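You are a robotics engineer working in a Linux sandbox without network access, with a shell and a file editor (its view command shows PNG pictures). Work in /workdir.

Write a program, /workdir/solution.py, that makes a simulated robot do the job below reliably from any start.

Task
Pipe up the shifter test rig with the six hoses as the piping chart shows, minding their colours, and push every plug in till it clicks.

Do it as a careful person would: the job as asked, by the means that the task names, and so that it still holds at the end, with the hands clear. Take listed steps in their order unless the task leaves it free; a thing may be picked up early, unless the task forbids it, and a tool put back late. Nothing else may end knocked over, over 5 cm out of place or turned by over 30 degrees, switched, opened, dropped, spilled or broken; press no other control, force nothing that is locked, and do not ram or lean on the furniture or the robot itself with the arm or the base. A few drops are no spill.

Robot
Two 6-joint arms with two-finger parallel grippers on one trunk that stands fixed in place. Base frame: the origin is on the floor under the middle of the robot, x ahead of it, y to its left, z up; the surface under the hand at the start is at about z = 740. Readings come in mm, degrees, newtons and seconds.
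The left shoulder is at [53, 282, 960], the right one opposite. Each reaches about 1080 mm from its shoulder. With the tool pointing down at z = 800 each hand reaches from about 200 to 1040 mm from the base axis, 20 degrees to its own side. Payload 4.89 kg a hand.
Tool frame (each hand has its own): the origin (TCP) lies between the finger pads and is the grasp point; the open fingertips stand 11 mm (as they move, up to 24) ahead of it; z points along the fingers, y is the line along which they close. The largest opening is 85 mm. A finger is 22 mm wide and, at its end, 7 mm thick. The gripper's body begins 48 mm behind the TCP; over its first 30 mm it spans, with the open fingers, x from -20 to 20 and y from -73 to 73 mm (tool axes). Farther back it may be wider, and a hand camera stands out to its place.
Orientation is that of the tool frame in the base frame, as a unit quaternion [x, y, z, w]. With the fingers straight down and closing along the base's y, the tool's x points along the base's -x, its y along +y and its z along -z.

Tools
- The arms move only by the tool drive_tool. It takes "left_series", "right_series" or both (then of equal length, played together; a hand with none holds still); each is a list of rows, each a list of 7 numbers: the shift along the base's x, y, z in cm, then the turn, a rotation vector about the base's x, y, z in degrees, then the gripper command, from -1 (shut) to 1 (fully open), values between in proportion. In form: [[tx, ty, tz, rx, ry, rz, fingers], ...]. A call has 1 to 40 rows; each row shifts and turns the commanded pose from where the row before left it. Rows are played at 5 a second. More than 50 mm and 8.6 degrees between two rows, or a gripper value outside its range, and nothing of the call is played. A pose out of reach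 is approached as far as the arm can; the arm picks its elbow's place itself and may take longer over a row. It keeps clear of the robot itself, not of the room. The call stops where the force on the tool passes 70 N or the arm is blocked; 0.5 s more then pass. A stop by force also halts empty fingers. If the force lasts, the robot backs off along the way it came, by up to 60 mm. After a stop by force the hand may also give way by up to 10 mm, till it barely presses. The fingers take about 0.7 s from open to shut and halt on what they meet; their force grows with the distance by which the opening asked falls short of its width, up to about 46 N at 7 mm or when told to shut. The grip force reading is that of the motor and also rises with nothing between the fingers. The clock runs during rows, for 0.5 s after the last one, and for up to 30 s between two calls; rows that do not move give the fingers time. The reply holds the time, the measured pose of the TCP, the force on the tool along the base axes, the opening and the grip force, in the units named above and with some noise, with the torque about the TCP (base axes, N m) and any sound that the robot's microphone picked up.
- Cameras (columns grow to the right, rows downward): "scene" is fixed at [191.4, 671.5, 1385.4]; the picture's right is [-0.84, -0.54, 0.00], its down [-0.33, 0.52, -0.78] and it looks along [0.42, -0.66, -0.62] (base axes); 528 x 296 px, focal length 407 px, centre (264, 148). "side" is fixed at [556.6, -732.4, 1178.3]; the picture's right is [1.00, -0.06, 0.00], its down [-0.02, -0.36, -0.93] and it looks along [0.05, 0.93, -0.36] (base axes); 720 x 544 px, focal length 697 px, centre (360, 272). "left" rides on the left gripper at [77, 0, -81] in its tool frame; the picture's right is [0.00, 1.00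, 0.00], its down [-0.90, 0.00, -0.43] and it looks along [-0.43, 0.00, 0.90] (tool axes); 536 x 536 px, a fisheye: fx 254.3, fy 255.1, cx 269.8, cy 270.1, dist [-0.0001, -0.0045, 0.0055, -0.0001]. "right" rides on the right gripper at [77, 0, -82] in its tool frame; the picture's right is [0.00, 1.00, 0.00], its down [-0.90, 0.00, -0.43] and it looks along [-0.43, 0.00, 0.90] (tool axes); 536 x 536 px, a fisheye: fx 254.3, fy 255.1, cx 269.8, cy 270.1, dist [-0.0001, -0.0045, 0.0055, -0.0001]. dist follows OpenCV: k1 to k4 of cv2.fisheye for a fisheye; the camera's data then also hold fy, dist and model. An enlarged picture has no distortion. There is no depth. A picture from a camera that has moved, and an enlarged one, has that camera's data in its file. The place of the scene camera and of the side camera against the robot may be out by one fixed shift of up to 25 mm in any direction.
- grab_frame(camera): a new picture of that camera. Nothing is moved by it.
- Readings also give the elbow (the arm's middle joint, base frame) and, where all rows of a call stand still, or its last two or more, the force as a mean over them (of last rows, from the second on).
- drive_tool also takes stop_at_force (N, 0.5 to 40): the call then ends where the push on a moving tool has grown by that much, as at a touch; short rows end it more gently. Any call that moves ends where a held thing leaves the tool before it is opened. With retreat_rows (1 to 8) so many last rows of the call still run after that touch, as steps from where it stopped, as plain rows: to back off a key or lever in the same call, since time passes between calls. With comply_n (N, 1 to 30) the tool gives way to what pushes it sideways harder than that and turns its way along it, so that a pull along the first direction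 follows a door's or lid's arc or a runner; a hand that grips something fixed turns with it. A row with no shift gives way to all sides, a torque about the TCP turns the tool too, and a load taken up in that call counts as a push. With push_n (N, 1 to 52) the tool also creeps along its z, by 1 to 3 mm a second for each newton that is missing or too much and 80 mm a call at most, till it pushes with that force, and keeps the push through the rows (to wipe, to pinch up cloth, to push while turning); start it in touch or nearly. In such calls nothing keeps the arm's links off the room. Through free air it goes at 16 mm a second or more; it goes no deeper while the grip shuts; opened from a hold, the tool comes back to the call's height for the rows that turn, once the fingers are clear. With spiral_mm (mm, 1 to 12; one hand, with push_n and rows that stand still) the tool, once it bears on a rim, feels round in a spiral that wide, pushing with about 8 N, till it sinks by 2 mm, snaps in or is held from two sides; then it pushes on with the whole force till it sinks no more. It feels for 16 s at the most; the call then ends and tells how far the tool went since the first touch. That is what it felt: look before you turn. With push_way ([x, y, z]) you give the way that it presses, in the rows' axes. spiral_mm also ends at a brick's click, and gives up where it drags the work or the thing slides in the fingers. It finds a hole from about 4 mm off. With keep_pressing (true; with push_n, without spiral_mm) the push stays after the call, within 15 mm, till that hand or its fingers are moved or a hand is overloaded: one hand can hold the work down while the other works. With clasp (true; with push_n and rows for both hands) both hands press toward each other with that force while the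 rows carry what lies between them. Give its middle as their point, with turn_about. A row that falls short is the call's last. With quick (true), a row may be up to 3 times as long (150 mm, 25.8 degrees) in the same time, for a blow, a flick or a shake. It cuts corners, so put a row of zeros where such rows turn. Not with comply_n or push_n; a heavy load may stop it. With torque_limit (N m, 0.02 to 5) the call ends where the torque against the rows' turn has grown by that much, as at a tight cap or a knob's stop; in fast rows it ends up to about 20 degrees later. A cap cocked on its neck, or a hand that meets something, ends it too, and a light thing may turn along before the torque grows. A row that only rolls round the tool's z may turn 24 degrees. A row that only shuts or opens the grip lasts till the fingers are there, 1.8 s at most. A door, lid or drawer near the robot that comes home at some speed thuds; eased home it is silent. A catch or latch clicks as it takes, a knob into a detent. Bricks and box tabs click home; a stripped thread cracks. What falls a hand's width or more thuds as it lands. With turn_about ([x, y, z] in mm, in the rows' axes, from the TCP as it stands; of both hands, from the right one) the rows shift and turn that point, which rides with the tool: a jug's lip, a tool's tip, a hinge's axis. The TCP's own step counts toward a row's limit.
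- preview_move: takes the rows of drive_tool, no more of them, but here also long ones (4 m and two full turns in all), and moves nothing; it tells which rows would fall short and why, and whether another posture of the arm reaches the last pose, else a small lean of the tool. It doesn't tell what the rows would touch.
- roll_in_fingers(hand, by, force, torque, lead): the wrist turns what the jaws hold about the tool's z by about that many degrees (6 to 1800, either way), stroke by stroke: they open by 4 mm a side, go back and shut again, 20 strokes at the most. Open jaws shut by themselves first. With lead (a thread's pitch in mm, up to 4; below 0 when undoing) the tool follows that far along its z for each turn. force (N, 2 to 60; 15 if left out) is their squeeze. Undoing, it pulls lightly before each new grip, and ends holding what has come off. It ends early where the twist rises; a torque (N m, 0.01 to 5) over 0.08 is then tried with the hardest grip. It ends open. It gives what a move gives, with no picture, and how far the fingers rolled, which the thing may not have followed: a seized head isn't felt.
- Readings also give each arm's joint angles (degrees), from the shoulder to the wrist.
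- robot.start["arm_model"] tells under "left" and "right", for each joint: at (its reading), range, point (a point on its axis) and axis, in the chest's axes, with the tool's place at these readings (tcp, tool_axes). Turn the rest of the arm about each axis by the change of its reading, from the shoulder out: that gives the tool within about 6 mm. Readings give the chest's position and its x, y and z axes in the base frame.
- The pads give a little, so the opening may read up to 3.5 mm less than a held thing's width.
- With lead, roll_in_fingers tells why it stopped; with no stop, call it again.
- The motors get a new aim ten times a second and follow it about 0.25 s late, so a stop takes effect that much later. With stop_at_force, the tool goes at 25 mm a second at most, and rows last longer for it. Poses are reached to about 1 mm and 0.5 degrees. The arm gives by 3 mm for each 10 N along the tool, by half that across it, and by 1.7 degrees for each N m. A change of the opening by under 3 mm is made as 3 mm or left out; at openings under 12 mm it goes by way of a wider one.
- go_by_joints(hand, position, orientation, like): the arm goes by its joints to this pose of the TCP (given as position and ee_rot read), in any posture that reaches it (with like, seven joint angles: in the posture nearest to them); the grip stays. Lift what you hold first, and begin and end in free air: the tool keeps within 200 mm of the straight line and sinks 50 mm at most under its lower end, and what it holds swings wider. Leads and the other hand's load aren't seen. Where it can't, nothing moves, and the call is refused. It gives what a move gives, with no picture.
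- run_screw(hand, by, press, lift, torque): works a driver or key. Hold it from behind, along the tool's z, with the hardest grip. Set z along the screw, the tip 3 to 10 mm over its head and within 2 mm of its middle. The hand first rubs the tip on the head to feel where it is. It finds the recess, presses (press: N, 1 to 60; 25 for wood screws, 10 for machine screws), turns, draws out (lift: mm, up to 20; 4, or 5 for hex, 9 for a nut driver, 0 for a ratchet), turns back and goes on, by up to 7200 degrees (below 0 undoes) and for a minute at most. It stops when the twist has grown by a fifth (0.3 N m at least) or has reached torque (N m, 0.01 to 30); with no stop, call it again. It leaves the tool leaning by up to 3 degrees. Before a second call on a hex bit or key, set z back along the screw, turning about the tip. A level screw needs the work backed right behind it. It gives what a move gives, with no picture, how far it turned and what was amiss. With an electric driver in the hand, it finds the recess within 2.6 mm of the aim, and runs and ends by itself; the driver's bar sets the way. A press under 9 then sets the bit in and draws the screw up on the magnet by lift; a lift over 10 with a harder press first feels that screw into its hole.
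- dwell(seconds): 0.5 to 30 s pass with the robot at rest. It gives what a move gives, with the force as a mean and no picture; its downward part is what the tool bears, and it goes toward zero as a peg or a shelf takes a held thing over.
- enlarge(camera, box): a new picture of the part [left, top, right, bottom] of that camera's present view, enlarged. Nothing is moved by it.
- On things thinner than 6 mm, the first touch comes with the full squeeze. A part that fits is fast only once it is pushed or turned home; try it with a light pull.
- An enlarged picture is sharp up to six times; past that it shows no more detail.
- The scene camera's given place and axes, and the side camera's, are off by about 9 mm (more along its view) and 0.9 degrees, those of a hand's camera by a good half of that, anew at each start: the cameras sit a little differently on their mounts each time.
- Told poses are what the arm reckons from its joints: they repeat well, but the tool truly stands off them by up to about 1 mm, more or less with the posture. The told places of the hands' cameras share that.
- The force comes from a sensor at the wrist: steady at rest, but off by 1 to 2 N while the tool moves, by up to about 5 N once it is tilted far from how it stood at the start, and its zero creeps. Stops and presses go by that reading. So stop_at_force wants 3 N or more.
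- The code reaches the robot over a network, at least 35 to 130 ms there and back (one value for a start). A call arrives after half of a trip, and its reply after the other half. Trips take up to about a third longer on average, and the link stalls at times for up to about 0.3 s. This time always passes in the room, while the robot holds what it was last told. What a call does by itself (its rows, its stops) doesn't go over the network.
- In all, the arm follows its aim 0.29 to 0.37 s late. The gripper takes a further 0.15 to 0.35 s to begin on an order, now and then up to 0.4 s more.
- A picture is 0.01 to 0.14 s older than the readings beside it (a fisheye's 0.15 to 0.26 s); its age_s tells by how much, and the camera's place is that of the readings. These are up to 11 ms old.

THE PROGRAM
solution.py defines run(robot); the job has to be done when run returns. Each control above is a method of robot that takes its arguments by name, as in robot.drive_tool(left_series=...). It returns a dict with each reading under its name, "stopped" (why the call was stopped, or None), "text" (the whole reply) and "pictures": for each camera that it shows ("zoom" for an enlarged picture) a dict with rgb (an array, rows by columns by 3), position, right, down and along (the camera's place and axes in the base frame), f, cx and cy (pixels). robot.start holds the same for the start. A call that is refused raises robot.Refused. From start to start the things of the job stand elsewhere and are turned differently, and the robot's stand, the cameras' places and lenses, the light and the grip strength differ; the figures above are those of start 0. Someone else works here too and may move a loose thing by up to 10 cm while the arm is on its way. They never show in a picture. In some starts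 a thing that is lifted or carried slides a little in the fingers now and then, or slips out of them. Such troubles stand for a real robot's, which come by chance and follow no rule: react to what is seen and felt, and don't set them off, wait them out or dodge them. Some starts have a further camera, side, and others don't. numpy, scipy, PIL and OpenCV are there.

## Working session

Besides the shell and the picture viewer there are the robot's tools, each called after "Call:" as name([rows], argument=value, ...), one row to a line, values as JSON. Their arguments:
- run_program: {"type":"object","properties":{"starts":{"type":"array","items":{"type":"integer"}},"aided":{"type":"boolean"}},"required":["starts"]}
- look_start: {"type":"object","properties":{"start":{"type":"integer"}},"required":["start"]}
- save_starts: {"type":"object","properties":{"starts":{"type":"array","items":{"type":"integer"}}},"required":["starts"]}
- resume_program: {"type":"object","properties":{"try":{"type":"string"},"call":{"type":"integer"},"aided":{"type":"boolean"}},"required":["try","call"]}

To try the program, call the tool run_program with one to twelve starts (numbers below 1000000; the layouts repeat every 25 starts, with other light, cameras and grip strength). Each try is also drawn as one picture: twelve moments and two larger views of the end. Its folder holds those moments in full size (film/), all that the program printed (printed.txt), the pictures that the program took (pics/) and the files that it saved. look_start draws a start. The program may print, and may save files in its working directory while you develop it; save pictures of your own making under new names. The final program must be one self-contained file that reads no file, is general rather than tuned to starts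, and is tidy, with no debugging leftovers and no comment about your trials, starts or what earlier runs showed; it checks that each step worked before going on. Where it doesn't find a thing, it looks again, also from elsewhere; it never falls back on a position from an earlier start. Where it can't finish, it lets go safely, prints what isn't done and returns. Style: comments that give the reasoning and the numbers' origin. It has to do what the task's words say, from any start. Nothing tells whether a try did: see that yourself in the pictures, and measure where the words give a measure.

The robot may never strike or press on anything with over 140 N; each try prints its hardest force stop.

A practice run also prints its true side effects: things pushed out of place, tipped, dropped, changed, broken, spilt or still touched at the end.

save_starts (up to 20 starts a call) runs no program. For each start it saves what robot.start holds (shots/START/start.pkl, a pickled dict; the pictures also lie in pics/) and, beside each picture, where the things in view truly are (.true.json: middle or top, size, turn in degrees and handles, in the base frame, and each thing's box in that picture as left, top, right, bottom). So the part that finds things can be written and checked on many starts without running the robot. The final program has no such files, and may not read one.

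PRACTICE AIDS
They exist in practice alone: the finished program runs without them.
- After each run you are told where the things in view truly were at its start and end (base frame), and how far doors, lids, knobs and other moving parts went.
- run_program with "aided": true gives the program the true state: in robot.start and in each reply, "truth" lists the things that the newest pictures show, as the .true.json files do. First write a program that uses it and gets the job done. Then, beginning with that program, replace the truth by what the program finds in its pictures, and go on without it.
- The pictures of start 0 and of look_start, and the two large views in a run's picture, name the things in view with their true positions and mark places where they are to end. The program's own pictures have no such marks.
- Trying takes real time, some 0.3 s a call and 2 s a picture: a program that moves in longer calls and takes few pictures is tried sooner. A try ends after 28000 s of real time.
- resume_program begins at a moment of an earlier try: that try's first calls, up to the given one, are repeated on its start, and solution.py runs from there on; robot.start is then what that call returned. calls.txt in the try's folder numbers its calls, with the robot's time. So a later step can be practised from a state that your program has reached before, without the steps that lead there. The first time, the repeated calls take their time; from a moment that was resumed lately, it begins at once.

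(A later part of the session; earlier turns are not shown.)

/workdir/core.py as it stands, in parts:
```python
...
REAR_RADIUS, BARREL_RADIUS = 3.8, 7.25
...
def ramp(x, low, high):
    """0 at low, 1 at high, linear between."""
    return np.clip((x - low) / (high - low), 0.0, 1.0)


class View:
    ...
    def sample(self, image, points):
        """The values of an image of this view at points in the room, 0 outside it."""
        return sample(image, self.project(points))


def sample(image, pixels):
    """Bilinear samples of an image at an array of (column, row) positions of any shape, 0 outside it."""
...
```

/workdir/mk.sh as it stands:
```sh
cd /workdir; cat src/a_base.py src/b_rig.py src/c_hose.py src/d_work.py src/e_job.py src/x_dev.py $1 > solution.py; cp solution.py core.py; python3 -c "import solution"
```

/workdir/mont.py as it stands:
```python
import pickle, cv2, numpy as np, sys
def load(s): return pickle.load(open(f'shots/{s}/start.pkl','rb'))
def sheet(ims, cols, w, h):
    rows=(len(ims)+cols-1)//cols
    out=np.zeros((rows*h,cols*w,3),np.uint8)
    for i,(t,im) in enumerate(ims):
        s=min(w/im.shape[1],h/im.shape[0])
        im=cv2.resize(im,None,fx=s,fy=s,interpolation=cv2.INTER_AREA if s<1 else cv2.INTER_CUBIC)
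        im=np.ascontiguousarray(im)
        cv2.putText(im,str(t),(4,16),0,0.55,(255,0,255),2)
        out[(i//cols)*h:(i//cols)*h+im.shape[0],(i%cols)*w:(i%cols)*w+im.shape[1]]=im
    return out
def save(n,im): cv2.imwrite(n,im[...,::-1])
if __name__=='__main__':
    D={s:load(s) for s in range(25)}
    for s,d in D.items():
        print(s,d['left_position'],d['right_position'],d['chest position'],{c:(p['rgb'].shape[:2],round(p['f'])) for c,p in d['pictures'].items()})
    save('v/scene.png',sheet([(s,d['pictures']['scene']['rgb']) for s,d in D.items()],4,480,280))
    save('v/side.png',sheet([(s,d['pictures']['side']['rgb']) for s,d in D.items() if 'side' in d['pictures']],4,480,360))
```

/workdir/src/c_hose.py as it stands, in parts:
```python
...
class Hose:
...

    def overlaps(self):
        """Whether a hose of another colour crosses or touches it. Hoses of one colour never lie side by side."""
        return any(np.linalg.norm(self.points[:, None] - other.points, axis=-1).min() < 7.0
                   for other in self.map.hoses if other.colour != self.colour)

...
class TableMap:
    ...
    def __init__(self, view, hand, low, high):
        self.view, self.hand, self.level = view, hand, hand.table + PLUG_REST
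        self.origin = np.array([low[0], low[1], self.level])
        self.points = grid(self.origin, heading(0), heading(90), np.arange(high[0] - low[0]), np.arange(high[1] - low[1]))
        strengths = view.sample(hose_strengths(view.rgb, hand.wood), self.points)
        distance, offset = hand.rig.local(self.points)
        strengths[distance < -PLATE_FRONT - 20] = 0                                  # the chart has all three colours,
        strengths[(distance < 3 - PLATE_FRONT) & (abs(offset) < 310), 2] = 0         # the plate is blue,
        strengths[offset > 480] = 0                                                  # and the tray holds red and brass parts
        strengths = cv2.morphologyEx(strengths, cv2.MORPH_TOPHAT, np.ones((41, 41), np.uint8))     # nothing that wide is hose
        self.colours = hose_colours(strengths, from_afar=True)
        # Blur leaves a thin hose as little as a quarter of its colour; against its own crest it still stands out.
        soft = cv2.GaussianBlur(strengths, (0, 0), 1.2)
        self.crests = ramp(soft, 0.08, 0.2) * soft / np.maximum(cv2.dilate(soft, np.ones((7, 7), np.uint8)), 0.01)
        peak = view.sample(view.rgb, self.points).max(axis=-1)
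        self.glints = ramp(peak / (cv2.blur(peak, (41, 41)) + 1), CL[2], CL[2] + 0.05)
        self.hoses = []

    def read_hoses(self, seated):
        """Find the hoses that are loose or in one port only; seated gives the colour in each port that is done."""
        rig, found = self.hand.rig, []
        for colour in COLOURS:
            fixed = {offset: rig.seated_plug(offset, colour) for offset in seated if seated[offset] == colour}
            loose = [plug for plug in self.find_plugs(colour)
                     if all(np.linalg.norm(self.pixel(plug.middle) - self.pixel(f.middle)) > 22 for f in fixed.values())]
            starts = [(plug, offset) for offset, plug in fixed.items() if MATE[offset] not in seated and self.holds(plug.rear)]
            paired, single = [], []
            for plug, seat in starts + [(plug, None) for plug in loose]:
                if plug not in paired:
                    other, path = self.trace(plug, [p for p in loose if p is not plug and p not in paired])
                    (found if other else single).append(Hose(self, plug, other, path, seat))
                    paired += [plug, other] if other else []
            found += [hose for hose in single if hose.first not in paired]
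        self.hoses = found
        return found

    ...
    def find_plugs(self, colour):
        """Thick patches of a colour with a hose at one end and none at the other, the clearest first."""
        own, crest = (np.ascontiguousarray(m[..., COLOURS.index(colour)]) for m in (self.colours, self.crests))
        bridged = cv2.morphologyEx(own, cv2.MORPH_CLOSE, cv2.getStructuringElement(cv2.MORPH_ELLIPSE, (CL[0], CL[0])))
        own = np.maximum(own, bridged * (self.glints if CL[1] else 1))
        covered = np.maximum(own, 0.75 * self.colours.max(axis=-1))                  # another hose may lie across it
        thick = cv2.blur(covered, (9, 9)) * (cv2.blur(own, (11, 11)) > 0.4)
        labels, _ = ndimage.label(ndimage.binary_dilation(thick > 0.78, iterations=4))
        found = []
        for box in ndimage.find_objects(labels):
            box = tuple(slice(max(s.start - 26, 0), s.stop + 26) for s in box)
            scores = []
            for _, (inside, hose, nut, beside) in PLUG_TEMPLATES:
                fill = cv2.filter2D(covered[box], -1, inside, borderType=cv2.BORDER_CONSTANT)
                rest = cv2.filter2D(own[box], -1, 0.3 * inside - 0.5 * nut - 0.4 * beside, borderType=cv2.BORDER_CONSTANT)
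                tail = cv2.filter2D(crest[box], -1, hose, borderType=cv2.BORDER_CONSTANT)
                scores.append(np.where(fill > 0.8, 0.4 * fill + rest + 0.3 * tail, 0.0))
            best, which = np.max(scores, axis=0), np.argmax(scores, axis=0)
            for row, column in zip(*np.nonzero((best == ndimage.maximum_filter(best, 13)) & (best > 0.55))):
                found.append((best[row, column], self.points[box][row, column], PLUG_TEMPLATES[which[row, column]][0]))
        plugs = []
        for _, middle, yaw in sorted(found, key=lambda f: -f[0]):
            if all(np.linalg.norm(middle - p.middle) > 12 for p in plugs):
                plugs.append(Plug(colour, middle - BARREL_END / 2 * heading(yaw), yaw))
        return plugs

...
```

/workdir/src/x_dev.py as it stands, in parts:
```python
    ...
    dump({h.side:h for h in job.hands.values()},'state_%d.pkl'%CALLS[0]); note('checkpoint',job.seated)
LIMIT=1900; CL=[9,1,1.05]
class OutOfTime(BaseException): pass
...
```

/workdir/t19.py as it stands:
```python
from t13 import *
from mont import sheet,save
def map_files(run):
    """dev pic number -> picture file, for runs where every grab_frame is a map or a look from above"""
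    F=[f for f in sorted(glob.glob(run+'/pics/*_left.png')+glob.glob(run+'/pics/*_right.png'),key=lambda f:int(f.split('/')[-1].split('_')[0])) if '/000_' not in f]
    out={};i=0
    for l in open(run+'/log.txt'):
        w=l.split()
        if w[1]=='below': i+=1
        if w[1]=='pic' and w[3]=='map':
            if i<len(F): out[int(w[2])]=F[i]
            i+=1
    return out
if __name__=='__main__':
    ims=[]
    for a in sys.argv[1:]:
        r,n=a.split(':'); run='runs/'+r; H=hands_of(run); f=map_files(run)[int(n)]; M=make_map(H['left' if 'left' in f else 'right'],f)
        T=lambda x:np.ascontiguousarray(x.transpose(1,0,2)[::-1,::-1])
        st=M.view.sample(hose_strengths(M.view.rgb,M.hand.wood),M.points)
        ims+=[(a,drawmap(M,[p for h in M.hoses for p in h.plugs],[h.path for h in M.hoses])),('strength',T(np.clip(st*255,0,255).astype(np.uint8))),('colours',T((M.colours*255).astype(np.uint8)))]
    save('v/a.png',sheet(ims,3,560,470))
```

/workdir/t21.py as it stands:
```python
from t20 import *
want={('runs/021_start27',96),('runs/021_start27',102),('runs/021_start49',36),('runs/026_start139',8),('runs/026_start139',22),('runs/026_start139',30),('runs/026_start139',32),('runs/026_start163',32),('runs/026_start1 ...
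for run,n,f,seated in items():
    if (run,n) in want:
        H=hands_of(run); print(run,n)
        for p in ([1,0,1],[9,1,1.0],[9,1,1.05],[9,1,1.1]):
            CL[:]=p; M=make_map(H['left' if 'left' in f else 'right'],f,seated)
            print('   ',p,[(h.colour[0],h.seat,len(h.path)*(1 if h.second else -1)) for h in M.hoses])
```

```bash
cd /workdir && python3 - <<'P'
s=open('src/c_hose.py').read()
s=s.replace("""        peak = view.sample(view.rgb, self.points).max(axis=-1)
        self.glints = ramp(peak / (cv2.blur(peak, (41, 41)) + 1), CL[2], CL[2] + 0.05)
""","""        peak = view.sample(view.rgb, self.points).max(axis=-1)
        self.glints = ramp(peak / (cv2.blur(peak, (41, 41)) + 1), 1.05, 1.1)         # brighter than the wood around
""")
s=s.replace("""        bridged = cv2.morphologyEx(own, cv2.MORPH_CLOSE, cv2.getStructuringElement(cv2.MORPH_ELLIPSE, (CL[0], CL[0])))
        own = np.maximum(own, bridged * (self.glints if CL[1] else 1))
""","""        bridged = cv2.morphologyEx(own, cv2.MORPH_CLOSE, cv2.getStructuringElement(cv2.MORPH_ELLIPSE, (9, 9)))
        own = np.maximum(own, bridged * self.glints)                                 # a glint may split a barrel lengthwise
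""")
s=s.replace("""            found += [hose for hose in single if hose.first not in paired]
""","""            # Where the legs of a hose cross, they may look like one more plug.
            found += [hose for hose in single if hose.first not in paired and (hose.seat is not None or not any(
                whole.colour == colour and whole.passes(hose.first.middle) for whole in found))]
""")
s=s.replace("""    def overlaps(self):""","""    def passes(self, point):
        return np.linalg.norm(self.path - point, axis=1).min() < BARREL_RADIUS

    def overlaps(self):""")
open('src/c_hose.py','w').write(s)
s=open('src/x_dev.py').read().replace("; CL=[9,1,1.05]","")
open('src/x_dev.py','w').write(s)
P
sh mk.sh; sed -i 's/for p in (\[1,0,1\].*/for p in (0,):/; s/CL\[:\]=p; //' t21.py; python3 t21.py
```

```text
runs/021_start27 96
    0 [('r', -66, 70), ('r', None, 76), ('y', -146, 80)]
runs/021_start27 102
    0 [('r', -66, 70), ('r', None, -77), ('y', -146, 82)]
runs/021_start49 36
    0 [('r', None, 77), ('r', None, 76), ('y', None, 78)]
runs/026_start139 8
    0 [('r', None, 79), ('y', None, 78)]
runs/026_start139 22
    0 [('r', None, 77), ('r', None, -71), ('y', None, 77)]
runs/026_start139 30
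    0 [('r', None, 77), ('y', None, 78)]
runs/026_start139 32
    0 [('r', None, 76), ('y', None, 76)]
runs/026_start163 32
    0 [('r', None, 76), ('y', None, 77), ('b', None, 78)]
runs/026_start163 38
    0 [('r', None, 77), ('y', None, 76), ('b', None, 76), ('b', None, -56)]
runs/026_start27 20
    0 [('r', None, 76), ('r', None, 76), ('y', None, -77), ('y', None, -8), ('b', None, 75)]
runs/026_start27 40
    0 [('r', None, -19), ('r', None, -56), ('y', None, 77), ('b', None, 78)]
```

```bash
cd /workdir && python3 t19.py 026_start139:22 026_start139:32 026_start27:40
```

```text
(no output)
```

View /workdir/v/a.png

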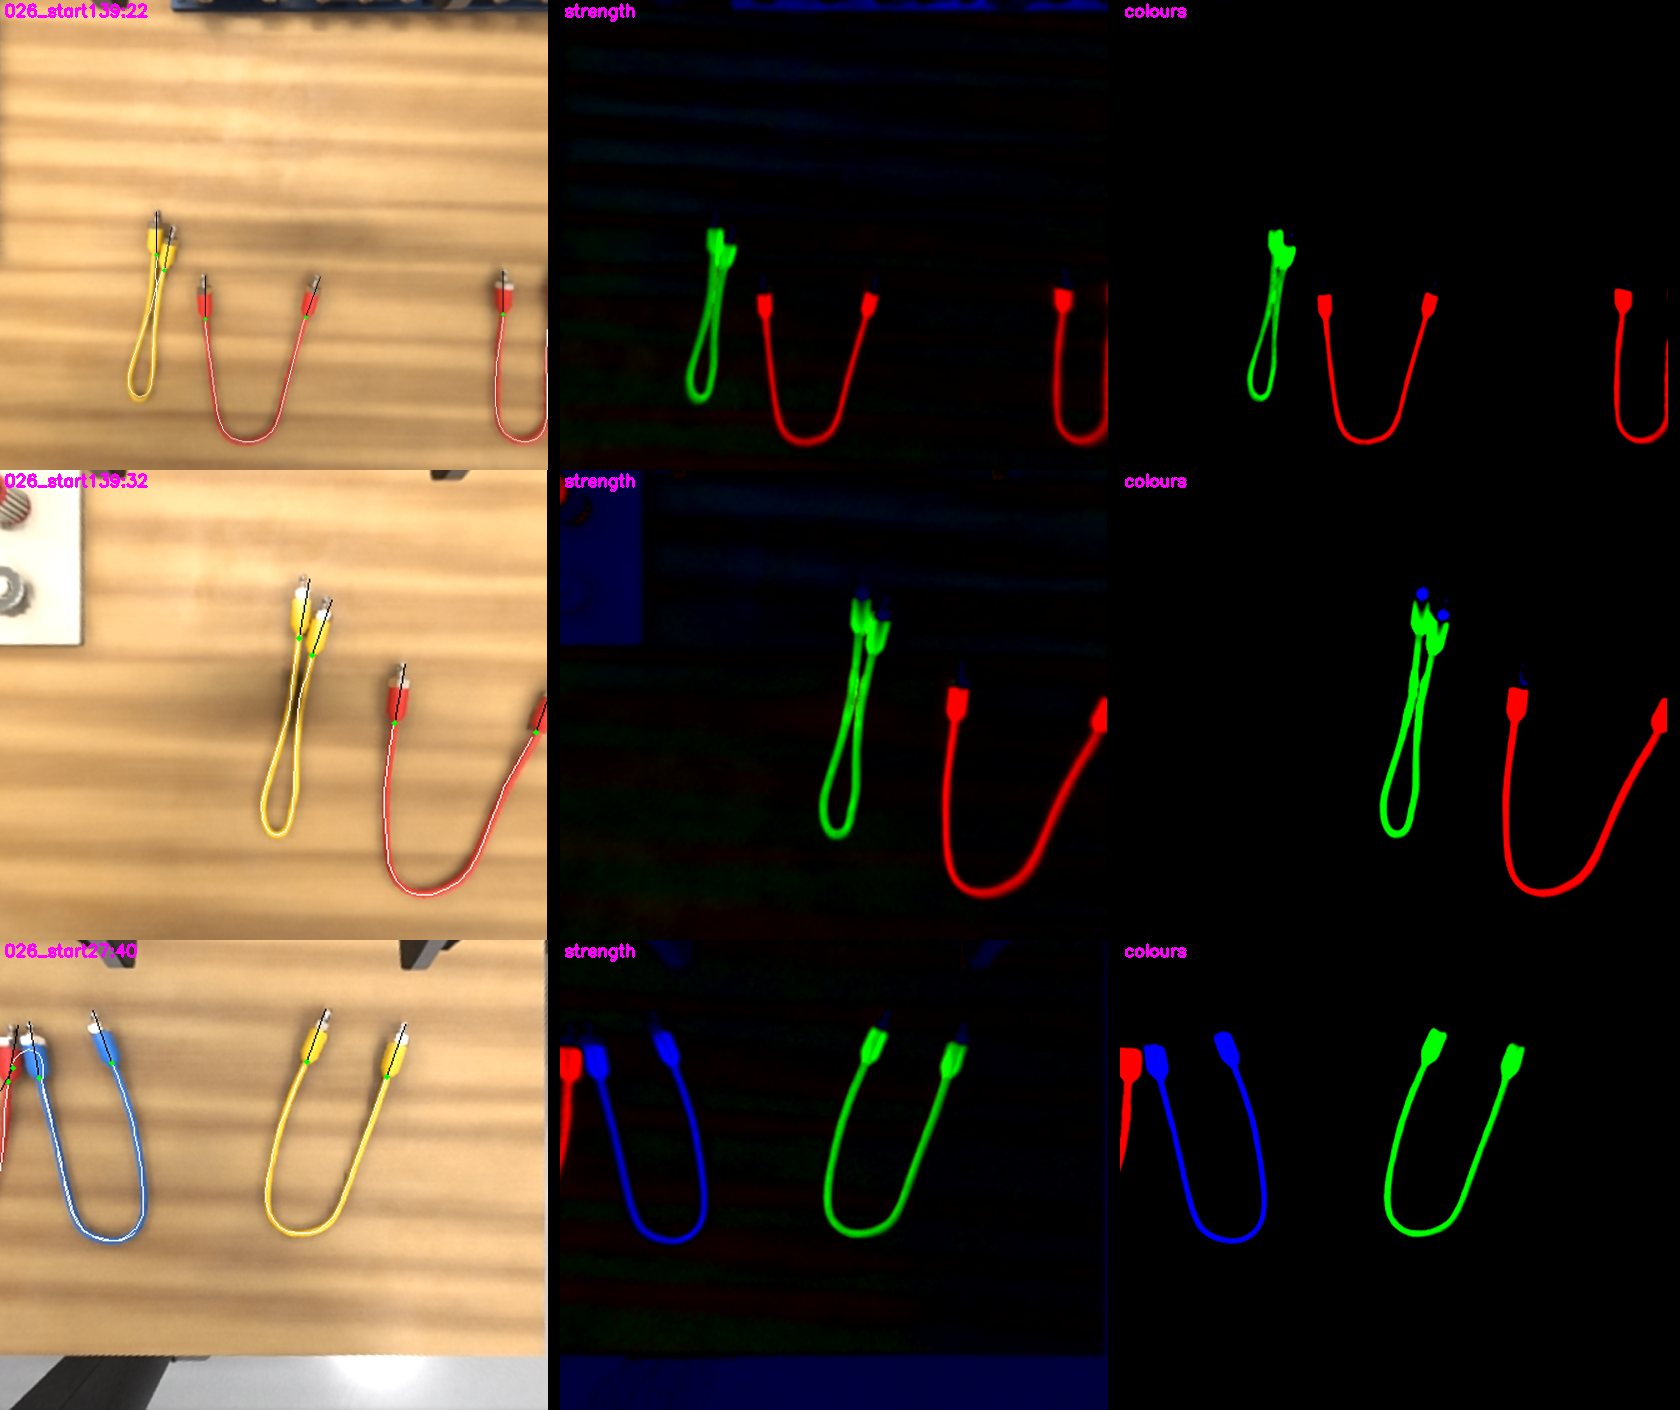

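Call:
run_program(starts=[27,139,163,174,129,140,114,23])

```text
start 27: the program ran to its end; ended at 992 s after 480 calls; force stops 0; side effects: none; picture: runs/027_start27/film.png
truly, at the start (base frame, mm): blue hose middle [651.0, 123.0, 743.0]; blue hose plug middle [751.0, 113.0, 747.0], turned -111.0 degrees; blue hose plug middle [732.0, 64.0, 747.0], turned -111.0 degrees; blue hose middle [594.0, -103.0, 743.0]; blue hose plug middle [693.0, -85.0, 747.0], turned -95.0 degrees; blue hose plug middle [689.0, -137.0, 747.0], turned -95.0 degrees; red hose middle [668.0, 263.0, 743.0]; red hose plug middle [765.0, 236.0, 747.0], turned -120.0 degrees; red hose plug middle [738.0, 192.0, 747.0], turned -120.0 degrees; red hose middle [561.0, 51.0, 743.0]; red hose plug middle [661.0, 39.0, 747.0], turned -112.0 degrees; red hose plug middle [642.0, -9.0, 747.0], turned -112.0 degrees; yellow hose middle [677.0, 367.0, 743.0]; yellow hose plug middle [772.0, 401.0, 747.0], turned -85.0 degrees; yellow hose plug middle [776.0, 349.0, 747.0], turned -85.0 degrees; yellow hose middle [709.0, -336.0, 743.0]
truly, at the end (base frame, mm): blue hose middle [681.0, 111.0, 768.0]; blue hose plug middle [775.0, 153.0, 785.0], turned -91.0 degrees; blue hose plug middle [775.0, 68.0, 785.0], turned -90.0 degrees; blue hose middle [681.0, -12.0, 767.0]; blue hose plug middle [775.0, 26.0, 785.0], turned -90.0 degrees; blue hose plug middle [775.0, -59.0, 785.0], turned -91.0 degrees; red hose middle [679.0, 219.0, 771.0]; red hose plug middle [775.0, 243.0, 785.0], turned -91.0 degrees; red hose plug middle [775.0, 193.0, 785.0], turned -90.0 degrees; red hose middle [683.0, -85.0, 770.0]; red hose plug middle [775.0, -19.0, 785.0], turned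 -89.0 degrees; red hose plug middle [775.0, -149.0, 785.0], turned -91.0 degrees; yellow hose middle [692.0, 207.0, 770.0]; yellow hose plug middle [775.0, 303.0, 785.0], turned -90.0 degrees; yellow hose plug middle [775.0, 113.0, 785.0], turned -91.0 degrees; yellow hose middle [682.0, -152.0, 770.0]
All twelve plugs are home.

start 139: the program ran to its end; ended at 974 s after 479 calls; force stops 0; side effects: none; picture: runs/027_start139/film.png
truly, at the start (base frame, mm): blue hose middle [514.0, 25.0, 743.0]; blue hose plug middle [607.0, 64.0, 747.0], turned -82.0 degrees; blue hose plug middle [614.0, 13.0, 747.0], turned -82.0 degrees; blue hose middle [512.0, -154.0, 743.0]; blue hose plug middle [610.0, -137.0, 747.0], turned -94.0 degrees; blue hose plug middle [609.0, -174.0, 747.0], turned -88.0 degrees; red hose middle [563.0, 181.0, 743.0]; red hose plug middle [665.0, 176.0, 747.0], turned -107.0 degrees; red hose plug middle [648.0, 127.0, 747.0], turned -107.0 degrees; red hose middle [577.0, -89.0, 743.0]; red hose plug middle [666.0, -41.0, 747.0], turned -76.0 degrees; red hose plug middle [678.0, -91.0, 747.0], turned -76.0 degrees; yellow hose middle [548.0, 261.0, 743.0]; yellow hose plug middle [646.0, 277.0, 747.0], turned -96.0 degrees; yellow hose plug middle [644.0, 225.0, 747.0], turned -97.0 degrees; yellow hose middle [556.0, -227.0, 743.0]
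truly, at the end (base frame, mm): blue hose middle [631.0, 60.0, 767.0]; blue hose plug middle [725.0, 103.0, 785.0], turned -90.0 degrees; blue hose plug middle [725.0, 18.0, 785.0], turned -90.0 degrees; blue hose middle [631.0, -63.0, 768.0]; blue hose plug middle [725.0, -24.0, 785.0], turned -90.0 degrees; blue hose plug middle [725.0, -109.0, 785.0], turned -90.0 degrees; red hose middle [629.0, 168.0, 771.0]; red hose plug middle [725.0, 193.0, 785.0], turned -89.0 degrees; red hose plug middle [725.0, 143.0, 785.0], turned -90.0 degrees; red hose middle [633.0, -133.0, 770.0]; red hose plug middle [725.0, -69.0, 785.0], turned -89.0 degrees; red hose plug middle [725.0, -199.0, 785.0], turned -91.0 degrees; yellow hose middle [642.0, 156.0, 771.0]; yellow hose plug middle [725.0, 253.0, 785.0], turned -90.0 degrees; yellow hose plug middle [725.0, 63.0, 785.0], turned -91.0 degrees; yellow hose middle [632.0, -202.0, 770.0]
All twelve plugs are home.

start 163: the program ran to its end; ended at 993 s after 495 calls; force stops 0; side effects: none; picture: runs/027_start163/film.png
truly, at the start (base frame, mm): blue hose middle [606.0, 79.0, 743.0]; blue hose plug middle [706.0, 66.0, 747.0], turned -113.0 degrees; blue hose plug middle [686.0, 18.0, 747.0], turned -113.0 degrees; blue hose middle [497.0, -139.0, 743.0]; blue hose plug middle [596.0, -121.0, 747.0], turned -94.0 degrees; blue hose plug middle [592.0, -172.0, 747.0], turned -94.0 degrees; red hose middle [600.0, 232.0, 743.0]; red hose plug middle [700.0, 231.0, 747.0], turned -105.0 degrees; red hose plug middle [687.0, 181.0, 747.0], turned -105.0 degrees; red hose middle [590.0, -82.0, 743.0]; red hose plug middle [672.0, -32.0, 747.0], turned -64.0 degrees; red hose plug middle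 [694.0, -79.0, 747.0], turned -64.0 degrees; yellow hose middle [598.0, 349.0, 743.0]; yellow hose plug middle [699.0, 346.0, 747.0], turned -107.0 degrees; yellow hose plug middle [684.0, 296.0, 747.0], turned -107.0 degrees; yellow hose middle [474.0, -222.0, 743.0]
truly, at the end (base frame, mm): blue hose middle [631.0, 62.0, 767.0]; blue hose plug middle [725.0, 103.0, 785.0], turned -90.0 degrees; blue hose plug middle [725.0, 18.0, 785.0], turned -90.0 degrees; blue hose middle [631.0, -63.0, 766.0]; blue hose plug middle [725.0, -24.0, 785.0], turned -90.0 degrees; blue hose plug middle [725.0, -109.0, 785.0], turned -90.0 degrees; red hose middle [629.0, 168.0, 771.0]; red hose plug middle [725.0, 193.0, 785.0], turned -90.0 degrees; red hose plug middle [725.0, 143.0, 785.0], turned -90.0 degrees; red hose middle [634.0, -126.0, 770.0]; red hose plug middle [725.0, -69.0, 785.0], turned -89.0 degrees; red hose plug middle [725.0, -199.0, 785.0], turned -90.0 degrees; yellow hose middle [642.0, 156.0, 771.0]; yellow hose plug middle [725.0, 253.0, 785.0], turned -90.0 degrees; yellow hose plug middle [725.0, 63.0, 785.0], turned -91.0 degrees; yellow hose middle [631.0, -202.0, 772.0]
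All twelve plugs are home.

start 174: the program ran to its end; ended at 986 s after 474 calls; force stops 0; side effects: none; picture: runs/027_start174/film.png
truly, at the start (base frame, mm): blue hose middle [618.0, 8.0, 743.0]; blue hose plug middle [719.0, 14.0, 747.0], turned -102.0 degrees; blue hose plug middle [708.0, -37.0, 747.0], turned -102.0 degrees; blue hose middle [677.0, -288.0, 746.0]; blue hose plug middle [763.0, -238.0, 747.0], turned -75.0 degrees; blue hose plug middle [776.0, -289.0, 747.0], turned -75.0 degrees; red hose middle [656.0, 158.0, 743.0]; red hose plug middle [746.0, 180.0, 747.0], turned -93.0 degrees; red hose plug middle [744.0, 128.0, 747.0], turned -93.0 degrees; red hose middle [590.0, -118.0, 743.0]; red hose plug middle [688.0, -95.0, 747.0], turned -92.0 degrees; red hose plug middle [686.0, -147.0, 747.0], turned -92.0 degrees; yellow hose middle [500.0, 146.0, 743.0]; yellow hose plug middle [599.0, 165.0, 748.0], turned -95.0 degrees; yellow hose plug middle [595.0, 113.0, 747.0], turned -94.0 degrees; yellow hose middle [569.0, -247.0, 743.0]
truly, at the end (base frame, mm): blue hose middle [681.0, 12.0, 765.0]; blue hose plug middle [775.0, 53.0, 785.0], turned -90.0 degrees; blue hose plug middle [775.0, -31.0, 785.0], turned -91.0 degrees; blue hose middle [681.0, -112.0, 770.0]; blue hose plug middle [775.0, -74.0, 785.0], turned -90.0 degrees; blue hose plug middle [775.0, -159.0, 785.0], turned -90.0 degrees; red hose middle [686.0, 117.0, 774.0]; red hose plug middle [775.0, 144.0, 785.0], turned -91.0 degrees; red hose plug middle [775.0, 93.0, 785.0], turned -90.0 degrees; red hose middle [683.0, -184.0, 770.0]; red hose plug middle [775.0, -119.0, 785.0], turned -90.0 degrees; red hose plug middle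 [775.0, -249.0, 785.0], turned -90.0 degrees; yellow hose middle [691.0, 107.0, 771.0]; yellow hose plug middle [775.0, 203.0, 785.0], turned -90.0 degrees; yellow hose plug middle [775.0, 14.0, 785.0], turned -91.0 degrees; yellow hose middle [682.0, -253.0, 770.0]
All twelve plugs are home.

start 129: the program ran to its end; ended at 977 s after 481 calls; force stops 0; side effects: none; picture: runs/027_start129/film.png
truly, at the start (base frame, mm): blue hose middle [585.0, 60.0, 743.0]; blue hose plug middle [681.0, 90.0, 747.0], turned -87.0 degrees; blue hose plug middle [683.0, 38.0, 747.0], turned -87.0 degrees; blue hose middle [468.0, -81.0, 744.0]; blue hose plug middle [566.0, -59.0, 748.0], turned -93.0 degrees; blue hose plug middle [564.0, -111.0, 747.0], turned -93.0 degrees; red hose middle [486.0, 134.0, 743.0]; red hose plug middle [581.0, 167.0, 747.0], turned -86.0 degrees; red hose plug middle [585.0, 115.0, 747.0], turned -86.0 degrees; red hose middle [595.0, -47.0, 743.0]; red hose plug middle [690.0, -15.0, 747.0], turned -86.0 degrees; red hose plug middle [694.0, -67.0, 747.0], turned -86.0 degrees; yellow hose middle [610.0, 223.0, 743.0]; yellow hose plug middle [704.0, 260.0, 747.0], turned -84.0 degrees; yellow hose plug middle [710.0, 208.0, 747.0], turned -84.0 degrees; yellow hose middle [550.0, -344.0, 743.0]
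truly, at the end (base frame, mm): blue hose middle [631.0, 61.0, 766.0]; blue hose plug middle [725.0, 103.0, 785.0], turned -90.0 degrees; blue hose plug middle [725.0, 18.0, 785.0], turned -90.0 degrees; blue hose middle [631.0, -65.0, 766.0]; blue hose plug middle [725.0, -24.0, 785.0], turned -90.0 degrees; blue hose plug middle [725.0, -109.0, 785.0], turned -90.0 degrees; red hose middle [630.0, 162.0, 769.0]; red hose plug middle [725.0, 193.0, 784.0], turned -90.0 degrees; red hose plug middle [725.0, 143.0, 785.0], turned -89.0 degrees; red hose middle [633.0, -134.0, 769.0]; red hose plug middle [725.0, -69.0, 785.0], turned -89.0 degrees; red hose plug middle [725.0, -199.0, 785.0], turned -90.0 degrees; yellow hose middle [642.0, 156.0, 770.0]; yellow hose plug middle [725.0, 253.0, 785.0], turned -89.0 degrees; yellow hose plug middle [725.0, 63.0, 785.0], turned -91.0 degrees; yellow hose middle [632.0, -202.0, 771.0]
All twelve plugs are home.

start 140: the program ran to its end; ended at 1441 s after 659 calls; force stops 0; side effects: none; picture: runs/027_start140/film.png
truly, at the start (base frame, mm): blue hose middle [602.0, 87.0, 743.0]; blue hose plug middle [701.0, 105.0, 747.0], turned -95.0 degrees; blue hose plug middle [696.0, 53.0, 747.0], turned -95.0 degrees; blue hose middle [547.0, -137.0, 743.0]; blue hose plug middle [645.0, -144.0, 747.0], turned -109.0 degrees; blue hose plug middle [635.0, -189.0, 747.0], turned -108.0 degrees; red hose middle [583.0, 238.0, 751.0]; red hose plug middle [680.0, 213.0, 747.0], turned -121.0 degrees; red hose plug middle [653.0, 169.0, 747.0], turned -121.0 degrees; red hose middle [551.0, -94.0, 746.0]; red hose plug middle [637.0, -51.0, 747.0], turned -77.0 degrees; red hose plug middle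 [648.0, -76.0, 748.0], turned -67.0 degrees; yellow hose middle [506.0, 210.0, 743.0]; yellow hose plug middle [572.0, 285.0, 747.0], turned -56.0 degrees; yellow hose plug middle [601.0, 242.0, 747.0], turned -56.0 degrees; yellow hose middle [506.0, -248.0, 743.0]
truly, at the end (base frame, mm): blue hose middle [631.0, 60.0, 766.0]; blue hose plug middle [725.0, 103.0, 785.0], turned -90.0 degrees; blue hose plug middle [725.0, 18.0, 785.0], turned -90.0 degrees; blue hose middle [631.0, -73.0, 772.0]; blue hose plug middle [725.0, -109.0, 785.0], turned 89.0 degrees; blue hose plug middle [725.0, -24.0, 785.0], turned 91.0 degrees; red hose middle [630.0, 161.0, 781.0]; red hose plug middle [725.0, 193.0, 785.0], turned -91.0 degrees; red hose plug middle [725.0, 143.0, 785.0], turned -90.0 degrees; red hose middle [633.0, -133.0, 772.0]; red hose plug middle [725.0, -69.0, 785.0], turned -90.0 degrees; red hose plug middle [725.0, -199.0, 785.0], turned -90.0 degrees; yellow hose middle [641.0, 157.0, 771.0]; yellow hose plug middle [725.0, 253.0, 785.0], turned -90.0 degrees; yellow hose plug middle [725.0, 63.0, 785.0], turned -91.0 degrees; yellow hose middle [631.0, -202.0, 773.0]
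All twelve plugs are home.

start 114: the program ran to its end; ended at 1027 s after 483 calls; force stops 0; side effects: none; picture: runs/027_start114/film.png
truly, at the start (base frame, mm): blue hose middle [514.0, 25.0, 743.0]; blue hose plug middle [607.0, 64.0, 747.0], turned -82.0 degrees; blue hose plug middle [614.0, 13.0, 747.0], turned -82.0 degrees; blue hose middle [512.0, -154.0, 743.0]; blue hose plug middle [610.0, -137.0, 747.0], turned -94.0 degrees; blue hose plug middle [609.0, -174.0, 747.0], turned -88.0 degrees; red hose middle [563.0, 181.0, 743.0]; red hose plug middle [665.0, 176.0, 747.0], turned -107.0 degrees; red hose plug middle [648.0, 127.0, 747.0], turned -107.0 degrees; red hose middle [577.0, -89.0, 743.0]; red hose plug middle [666.0, -41.0, 747.0], turned -76.0 degrees; red hose plug middle [678.0, -91.0, 747.0], turned -76.0 degrees; yellow hose middle [548.0, 261.0, 743.0]; yellow hose plug middle [646.0, 277.0, 747.0], turned -96.0 degrees; yellow hose plug middle [644.0, 225.0, 747.0], turned -97.0 degrees; yellow hose middle [556.0, -227.0, 743.0]
truly, at the end (base frame, mm): blue hose middle [631.0, 61.0, 766.0]; blue hose plug middle [725.0, 103.0, 784.0], turned -90.0 degrees; blue hose plug middle [725.0, 18.0, 785.0], turned -90.0 degrees; blue hose middle [631.0, -63.0, 767.0]; blue hose plug middle [725.0, -24.0, 785.0], turned -90.0 degrees; blue hose plug middle [725.0, -109.0, 785.0], turned -89.0 degrees; red hose middle [630.0, 162.0, 769.0]; red hose plug middle [725.0, 193.0, 785.0], turned -90.0 degrees; red hose plug middle [725.0, 143.0, 785.0], turned -90.0 degrees; red hose middle [633.0, -134.0, 770.0]; red hose plug middle [725.0, -69.0, 785.0], turned -89.0 degrees; red hose plug middle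 [725.0, -199.0, 785.0], turned -90.0 degrees; yellow hose middle [642.0, 156.0, 769.0]; yellow hose plug middle [725.0, 253.0, 784.0], turned -90.0 degrees; yellow hose plug middle [725.0, 63.0, 785.0], turned -91.0 degrees; yellow hose middle [631.0, -202.0, 772.0]
All twelve plugs are home.

start 23: the program ran to its end; ended at 1001 s after 469 calls; force stops 0; side effects: none; picture: runs/027_start23/film.png
truly, at the start (base frame, mm): blue hose middle [602.0, 136.0, 743.0]; blue hose plug middle [701.0, 155.0, 747.0], turned -94.0 degrees; blue hose plug middle [697.0, 103.0, 747.0], turned -94.0 degrees; blue hose middle [657.0, -146.0, 743.0]; blue hose plug middle [744.0, -88.0, 747.0], turned -69.0 degrees; blue hose plug middle [753.0, -140.0, 747.0], turned -69.0 degrees; red hose middle [650.0, 252.0, 743.0]; red hose plug middle [742.0, 292.0, 747.0], turned -82.0 degrees; red hose plug middle [750.0, 241.0, 747.0], turned -82.0 degrees; red hose middle [581.0, 9.0, 743.0]; red hose plug middle [681.0, 18.0, 747.0], turned -100.0 degrees; red hose plug middle [672.0, -34.0, 747.0], turned -100.0 degrees; yellow hose middle [533.0, 326.0, 743.0]; yellow hose plug middle [632.0, 345.0, 747.0], turned -94.0 degrees; yellow hose plug middle [628.0, 293.0, 747.0], turned -94.0 degrees; yellow hose middle [616.0, -249.0, 743.0]
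truly, at the end (base frame, mm): blue hose middle [681.0, 110.0, 767.0]; blue hose plug middle [775.0, 153.0, 785.0], turned -90.0 degrees; blue hose plug middle [775.0, 68.0, 785.0], turned -90.0 degrees; blue hose middle [682.0, -13.0, 765.0]; blue hose plug middle [775.0, 26.0, 785.0], turned -90.0 degrees; blue hose plug middle [775.0, -59.0, 785.0], turned -90.0 degrees; red hose middle [679.0, 213.0, 771.0]; red hose plug middle [775.0, 243.0, 785.0], turned -90.0 degrees; red hose plug middle [775.0, 193.0, 785.0], turned -90.0 degrees; red hose middle [683.0, -84.0, 769.0]; red hose plug middle [775.0, -19.0, 785.0], turned -89.0 degrees; red hose plug middle [775.0, -149.0, 785.0], turned -90.0 degrees; yellow hose middle [691.0, 207.0, 772.0]; yellow hose plug middle [775.0, 303.0, 785.0], turned -90.0 degrees; yellow hose plug middle [775.0, 113.0, 785.0], turned -91.0 degrees; yellow hose middle [682.0, -151.0, 770.0]
All twelve plugs are home.
```

```bash
cd /workdir && cp -r src v/src_run027 && sh lg.sh 027_start140 x; sh lg.sh 027 | grep -v '^$' | cut -c1-1500
```

```text
== runs/027_start140
rough0.7 cal0.2[7,6,5,4,5] cal0.2[7,6,6,4,5] 
75 Ty-1 
113 Ty1 HIGH 
165 Tb-1 HIGH p0.6 DRAGGED(4.4 st31) 
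218 Tr-1 HIGH 
277 Tr1 
313 Tb1 
356 b21/2: (259,52,0) ok 
415 b21/1: (146,211,80) ok 
464 y66/2: (225,277,-10) ok 
521 y66/1: (169,272,90) ok 
571 r146/2: (270,143,-20) INHAND[-3.1, -0.9, -3.3],0.8 e-0.0 e0.4 e7.9 P39 P54 WF [-66.1 5.6 17.5] None  P66 LAID(14.1 st13) S0.?0.0@146 pic28seat S0.?0.0@146 pic29seat S0.?0.0@146 pic30seat 
656 r146/2: 
665 Tr1 HIGH 
720 r146/2: (266,153,-20) ok 
780 r146/1: (238,308,110) ok 
831 b-21/2: 
843 Tb-1 HIGH p2.9 LOWERED(16.1 st6) 
862 b-21/2: (239,-187,0)!c1.579,True FREE p1.4 DRAGGED(3.5 st13) 
894 b-21/2: 
897 Tb-1 HIGH p0.1 
944 b-21/2: (255,-162,20)!c2.010,True FREE p1.0 LOWERED(16.1 st7) 
975 b-21/2: 
984 Tb-1 HIGH p0.3 
1034 b-21/2: (251,-163,20)!c1.656,True FREE p1.1 
1065 b-21/2: (299,-167,0)!c1.154,True FREE p0.6 
1098 b-21/2: (296,-88,0) ok 
1155 b-21/1: (77,-144,-60) ok 
1200 r-66/2: (261,-59,-10) ok 
1257 r-66/1: (155,-274,-80) ok 
1302 y-146/2: (242,-324,0) ok 
1359 y-146/1: (165,-333,-90) ok S..
1437 All twelve plugs are home.
== runs/027_start114
rough0.6 cal0.1[7,6,6,4,5] cal0.0[6,6,6,4,5] | 77 Tb-1 HIGH | 134 Tb1 | 175 Ty1 | 215 Ty-1 | 257 Tr1 | 296 Tr-1 | 340 b21/2: (260,44,0) ok | 395 b21/1: (123,205,70) e5.8 P36 P37* S0.6 | 447 y66/2: (250,321,0) ok | 503 y66/1: (165,251,90) e5.2 P36 P47 P46* S0.3 | 560 r146/2: (261,187,0) ok | 617 r146/1: (165,340,90) ok | 671 b-21/2: (262,-191,0) ok | 733 b-21/1: (197,-221,-100) ok | 786 r-66/2: (260,-52,0) ok | 844 r-66/1: (49,-235,-50) ok | 886 y-146/2: (251,-316,10) ok | 944 y-146/1: (168,-331,-90) ok S..
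1023 All twelve plugs are home.
== runs/027_start129
rough0.7 cal0.1[7,6,6,4,5] cal0.2[6,6,6,4,5] | 75 Tb-1 | 119 Tr1 | 158 Ty-1 | 191 Tr-1 | 233 Tb1 | 276 Ty1 | 316 b21/2: (259,20,-10) ok | 373 b21/1: (63,192,50) ok | 417 y66/2: (235,337,0) ok | 476 y66/1: (168,256,90) ok | 526 r146/2: (265,174,-10) ok | 581 r146/1: (168,339,90) e4.3 P34 P38* S1. | 634 b-21/2: (258,-169,10) ok | 692 b-21/1: (177,-208,-90) ok | 744 r-66/2: (263,-50,0) ok | 798 r-66/1: (75,-250,-60) ok | 840 y-146/2: (247,-312,10) ok | 895 y-146/1: (174,-340,-90) ok S..
973 All twelve plugs are home.
== runs/027_start139
rough0.6 cal0.0[6,6,6,4,5] cal0.1[7,5,6,4,5] | 73 Tb-1 HIGH | 128 Tb1 | 168 Ty1 | 206 Ty-1 | 248 Tr1 | 283 Tr-1 | 328 b21/2: (261,44,0) ok | 382 b21/1: (151,213,80) ok | 430 y66/2: (250,326,0) ok | 487 y66/1: (164,257,90) ok | 537 r146/2: (263,147,-20) ok | 592 r146/1: (89,330,60) ok | 637 b-21/2: (264,-186,0) ok | 693 b-21/1: (199,-220,-100) ok | 741 r-66/2: (261,-46,0) e6.1 P35 P39* S0.4 | 799 r-66/1: (55,-235,-50) ok | 839 y-146/2: (247,-307,10) ok | 894 y-146/1: (175,-338,-90) ok S..
970 All twelve plugs are home.
== runs/027_start140
rough0.7 cal0.2[7,6,5,4,5] cal0.2[7,6,6,4,5] | 75 Ty-1 | 113 Ty1 HIGH | 165 Tb-1 HIGH p0.6 DRAGGED(4.4 st31) | 218 Tr-1 HIGH | 277 Tr1 | 313 Tb1 | 356 b21/2: (259,52,0) ok | 415 b21/1: (146,211,80) ok | 464 y66/2: (225,277,-10) ok | 521 y66/1: (169,272,90) ok | 571 r146/2: (270,143,-20) INHAND[-3.1, -0.9, -3.3],0.8 e-0.0 e0.4 e7.9 P39 P54 WF [-66.1 5.6 17.5] None  P66 LAID(14.1 st13) S0.?0.0@146 pic28seat S0.?0.0@146 pic29seat S0.?0.0@146 pic30seat | 656 r146/2: | 665 Tr1 HIGH | 720 r146/2: (266,153,-20) ok | 780 r146/1: (238,308,110) ok | 831 b-21/2: | 843 Tb-1 HIGH p2.9 LOWERED(16.1 st6) | 862 b-21/2: (239,-187,0)!c1.579,True FREE p1.4 DRAGGED(3.5 st13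) | 894 b-21/2: | 897 Tb-1 HIGH p0.1 | 944 b-21/2: (255,-162,20)!c2.010,True FREE p1.0 LOWERED(16.1 st7) | 975 b-21/2: | 984 Tb-1 HIGH p0.3 | 1034 b-21/2: (251,-163,20)!c1.656,True FREE p1.1 | 1065 b-21/2: (299,-167,0)!c1.154,True FREE p0.6 | 1098 b-21/2: (296,-88,0) ok | 1155 b-21/1: (77,-144,-60) ok | 1200 r-66/2: (261,-59,-10) ok | 1257 r-66/1: (155,-274,-80) ok | 1302 y-146/2: (242,-324,0) ok | 1359 y-146/1: (165,-333,-90) ok S..
1437 All twelve plugs are home.
== runs/027_start163
rough0.6 cal0.0[6,6,6,4,5] cal0.2[7,6,6,4,5] | 74 Ty-1 | 111 Tb-1 | 151 Tr-1 | 196 Ty1 | 231 Tr1 | 267 Tb1 | 310 b21/2: (259,17,-10) ok | 368 b21/1: (93,205,60) ok | 414 y66/2: (247,303,-10) ok | 473 y66/1: (167,255,90) e7.0 P21* S1. | 523 r146/2: (257,164,-10) ok | 578 r146/1: (112,336,70) ok | 626 b-21/2: (263,-186,0) ok | 685 b-21/1: (177,-214,-90) ok | 734 r-66/2: (266,-22,20) ok | 790 r-66/1: (8,-140,-10)!c0.000,False FREE | 818 r-66/1: (33,-167,-20) ok | 859 y-146/2: (248,-306,10) ok | 912 y-146/1: (174,-334,-90) ok S..
990 All twelve plugs are home.
== runs/027_start174
rough0.7 cal0.1[7,6,5,4,5] cal0.1[6,6,6,4,5] | 74 Ty1 HIGH | 123 Ty-1 | 164 Tb-1 HIGH p0.1 BELOW3.0,0.80 DRAGGED(2.8 ) | 212 Tr-1 | 251 Tb1 | 291 Tr1 | 331 b21/2: (257,58,0) INHAND[-0.3, 3.3, -0.7],0.8 ok | 387 b21/1: (113,206,70) INHAND[-0.7, 2.5, -0.6],0.9 ok | 431 y66/2: (267,286,-20) INHAND[-0.2, 2.9, -0.5],0.9 ok | 490 y66/1: (184,269,90) INHAND[-0.9, 3.0, -0.4],1.0 ok | 539 r146/2: (286,140,-20) INHAND[-0.4, 2.2, -0.1],0.9 ok | 595 r146/1: (229,313,110) INHAND[-0.8, 2.5, -0.0],1.0 ok | 647 b-21/2: (264,-168,10) ok | 705 b-21/1: (193,-214,-100) ok | 753 r-66/2: (258,-22,10) INHAND[0.1, 2.2, -0.0],0.8 ok | 806 r-66/1: (23,-181,-30) ok | 848 y-146/2: (263,-309,10) ok | 904 y-146/1: (180,-335,-90) ok S..
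982 All twelve plugs are home.
== runs/027_start23
rough0.7 cal0.2[7,6,6,4,5] cal0.1[6,6,6,4,5] | 78 Ty1 | 111 Tr-1 | 157 Tb1 | 199 Ty-1 | 236 Tr1 | 276 Tb-1 | 317 b21/2: (261,60,10) ok | 377 b21/1: (161,216,90) ok | 420 y66/2: (260,327,0) ok | 483 y66/1: (172,254,90) ok pic25seat | 533 r146/2: (258,204,10) ok | 588 r146/1: (175,343,90) ok | 643 b-21/2: (260,-209,-10) e3.6 P28* S0.9 | 704 b-21/1: (174,-210,-90) ok | 754 r-66/2: (259,-54,0) ok | 811 r-66/1: (32,-209,-40) ok | 857 y-146/2: (264,-315,10) ok | 913 y-146/1: (169,-332,-90) ok S..
997 All twelve plugs are home.
== runs/027_start27
rough0.7 cal0.1[6,7,5,4,5] cal0.1[6,6,6,4,5] | 76 Tr-1 | 122 Tb-1 | 167 Tb1 | 211 Tr1 | 251 Ty1 | 289 Ty-1 | 330 b21/2: (258,25,-10) ok | 388 b21/1: (123,216,70) ok | 436 y66/2: (262,312,-10) INHAND[-0.2, 2.6, -0.2],0.8 ok | 493 y66/1: (171,261,90) ok | 544 r146/2: (257,176,-10) INHAND[-0.1, 2.3, 0.2],0.8 ok | 595 r146/1: (144,341,80) INHAND[-0.5, 2.3, 0.7],0.9 ok | 643 b-21/2: (263,-190,0) ok | 704 b-21/1: (178,-214,-90) ok | 755 r-66/2: (259,-24,10) ok | 812 r-66/1: (16,-175,-20) ok | 855 y-146/2: (259,-329,0) ok | 911 y-146/1: (170,-331,-90) ok S..
988 All twelve plugs are home.
```

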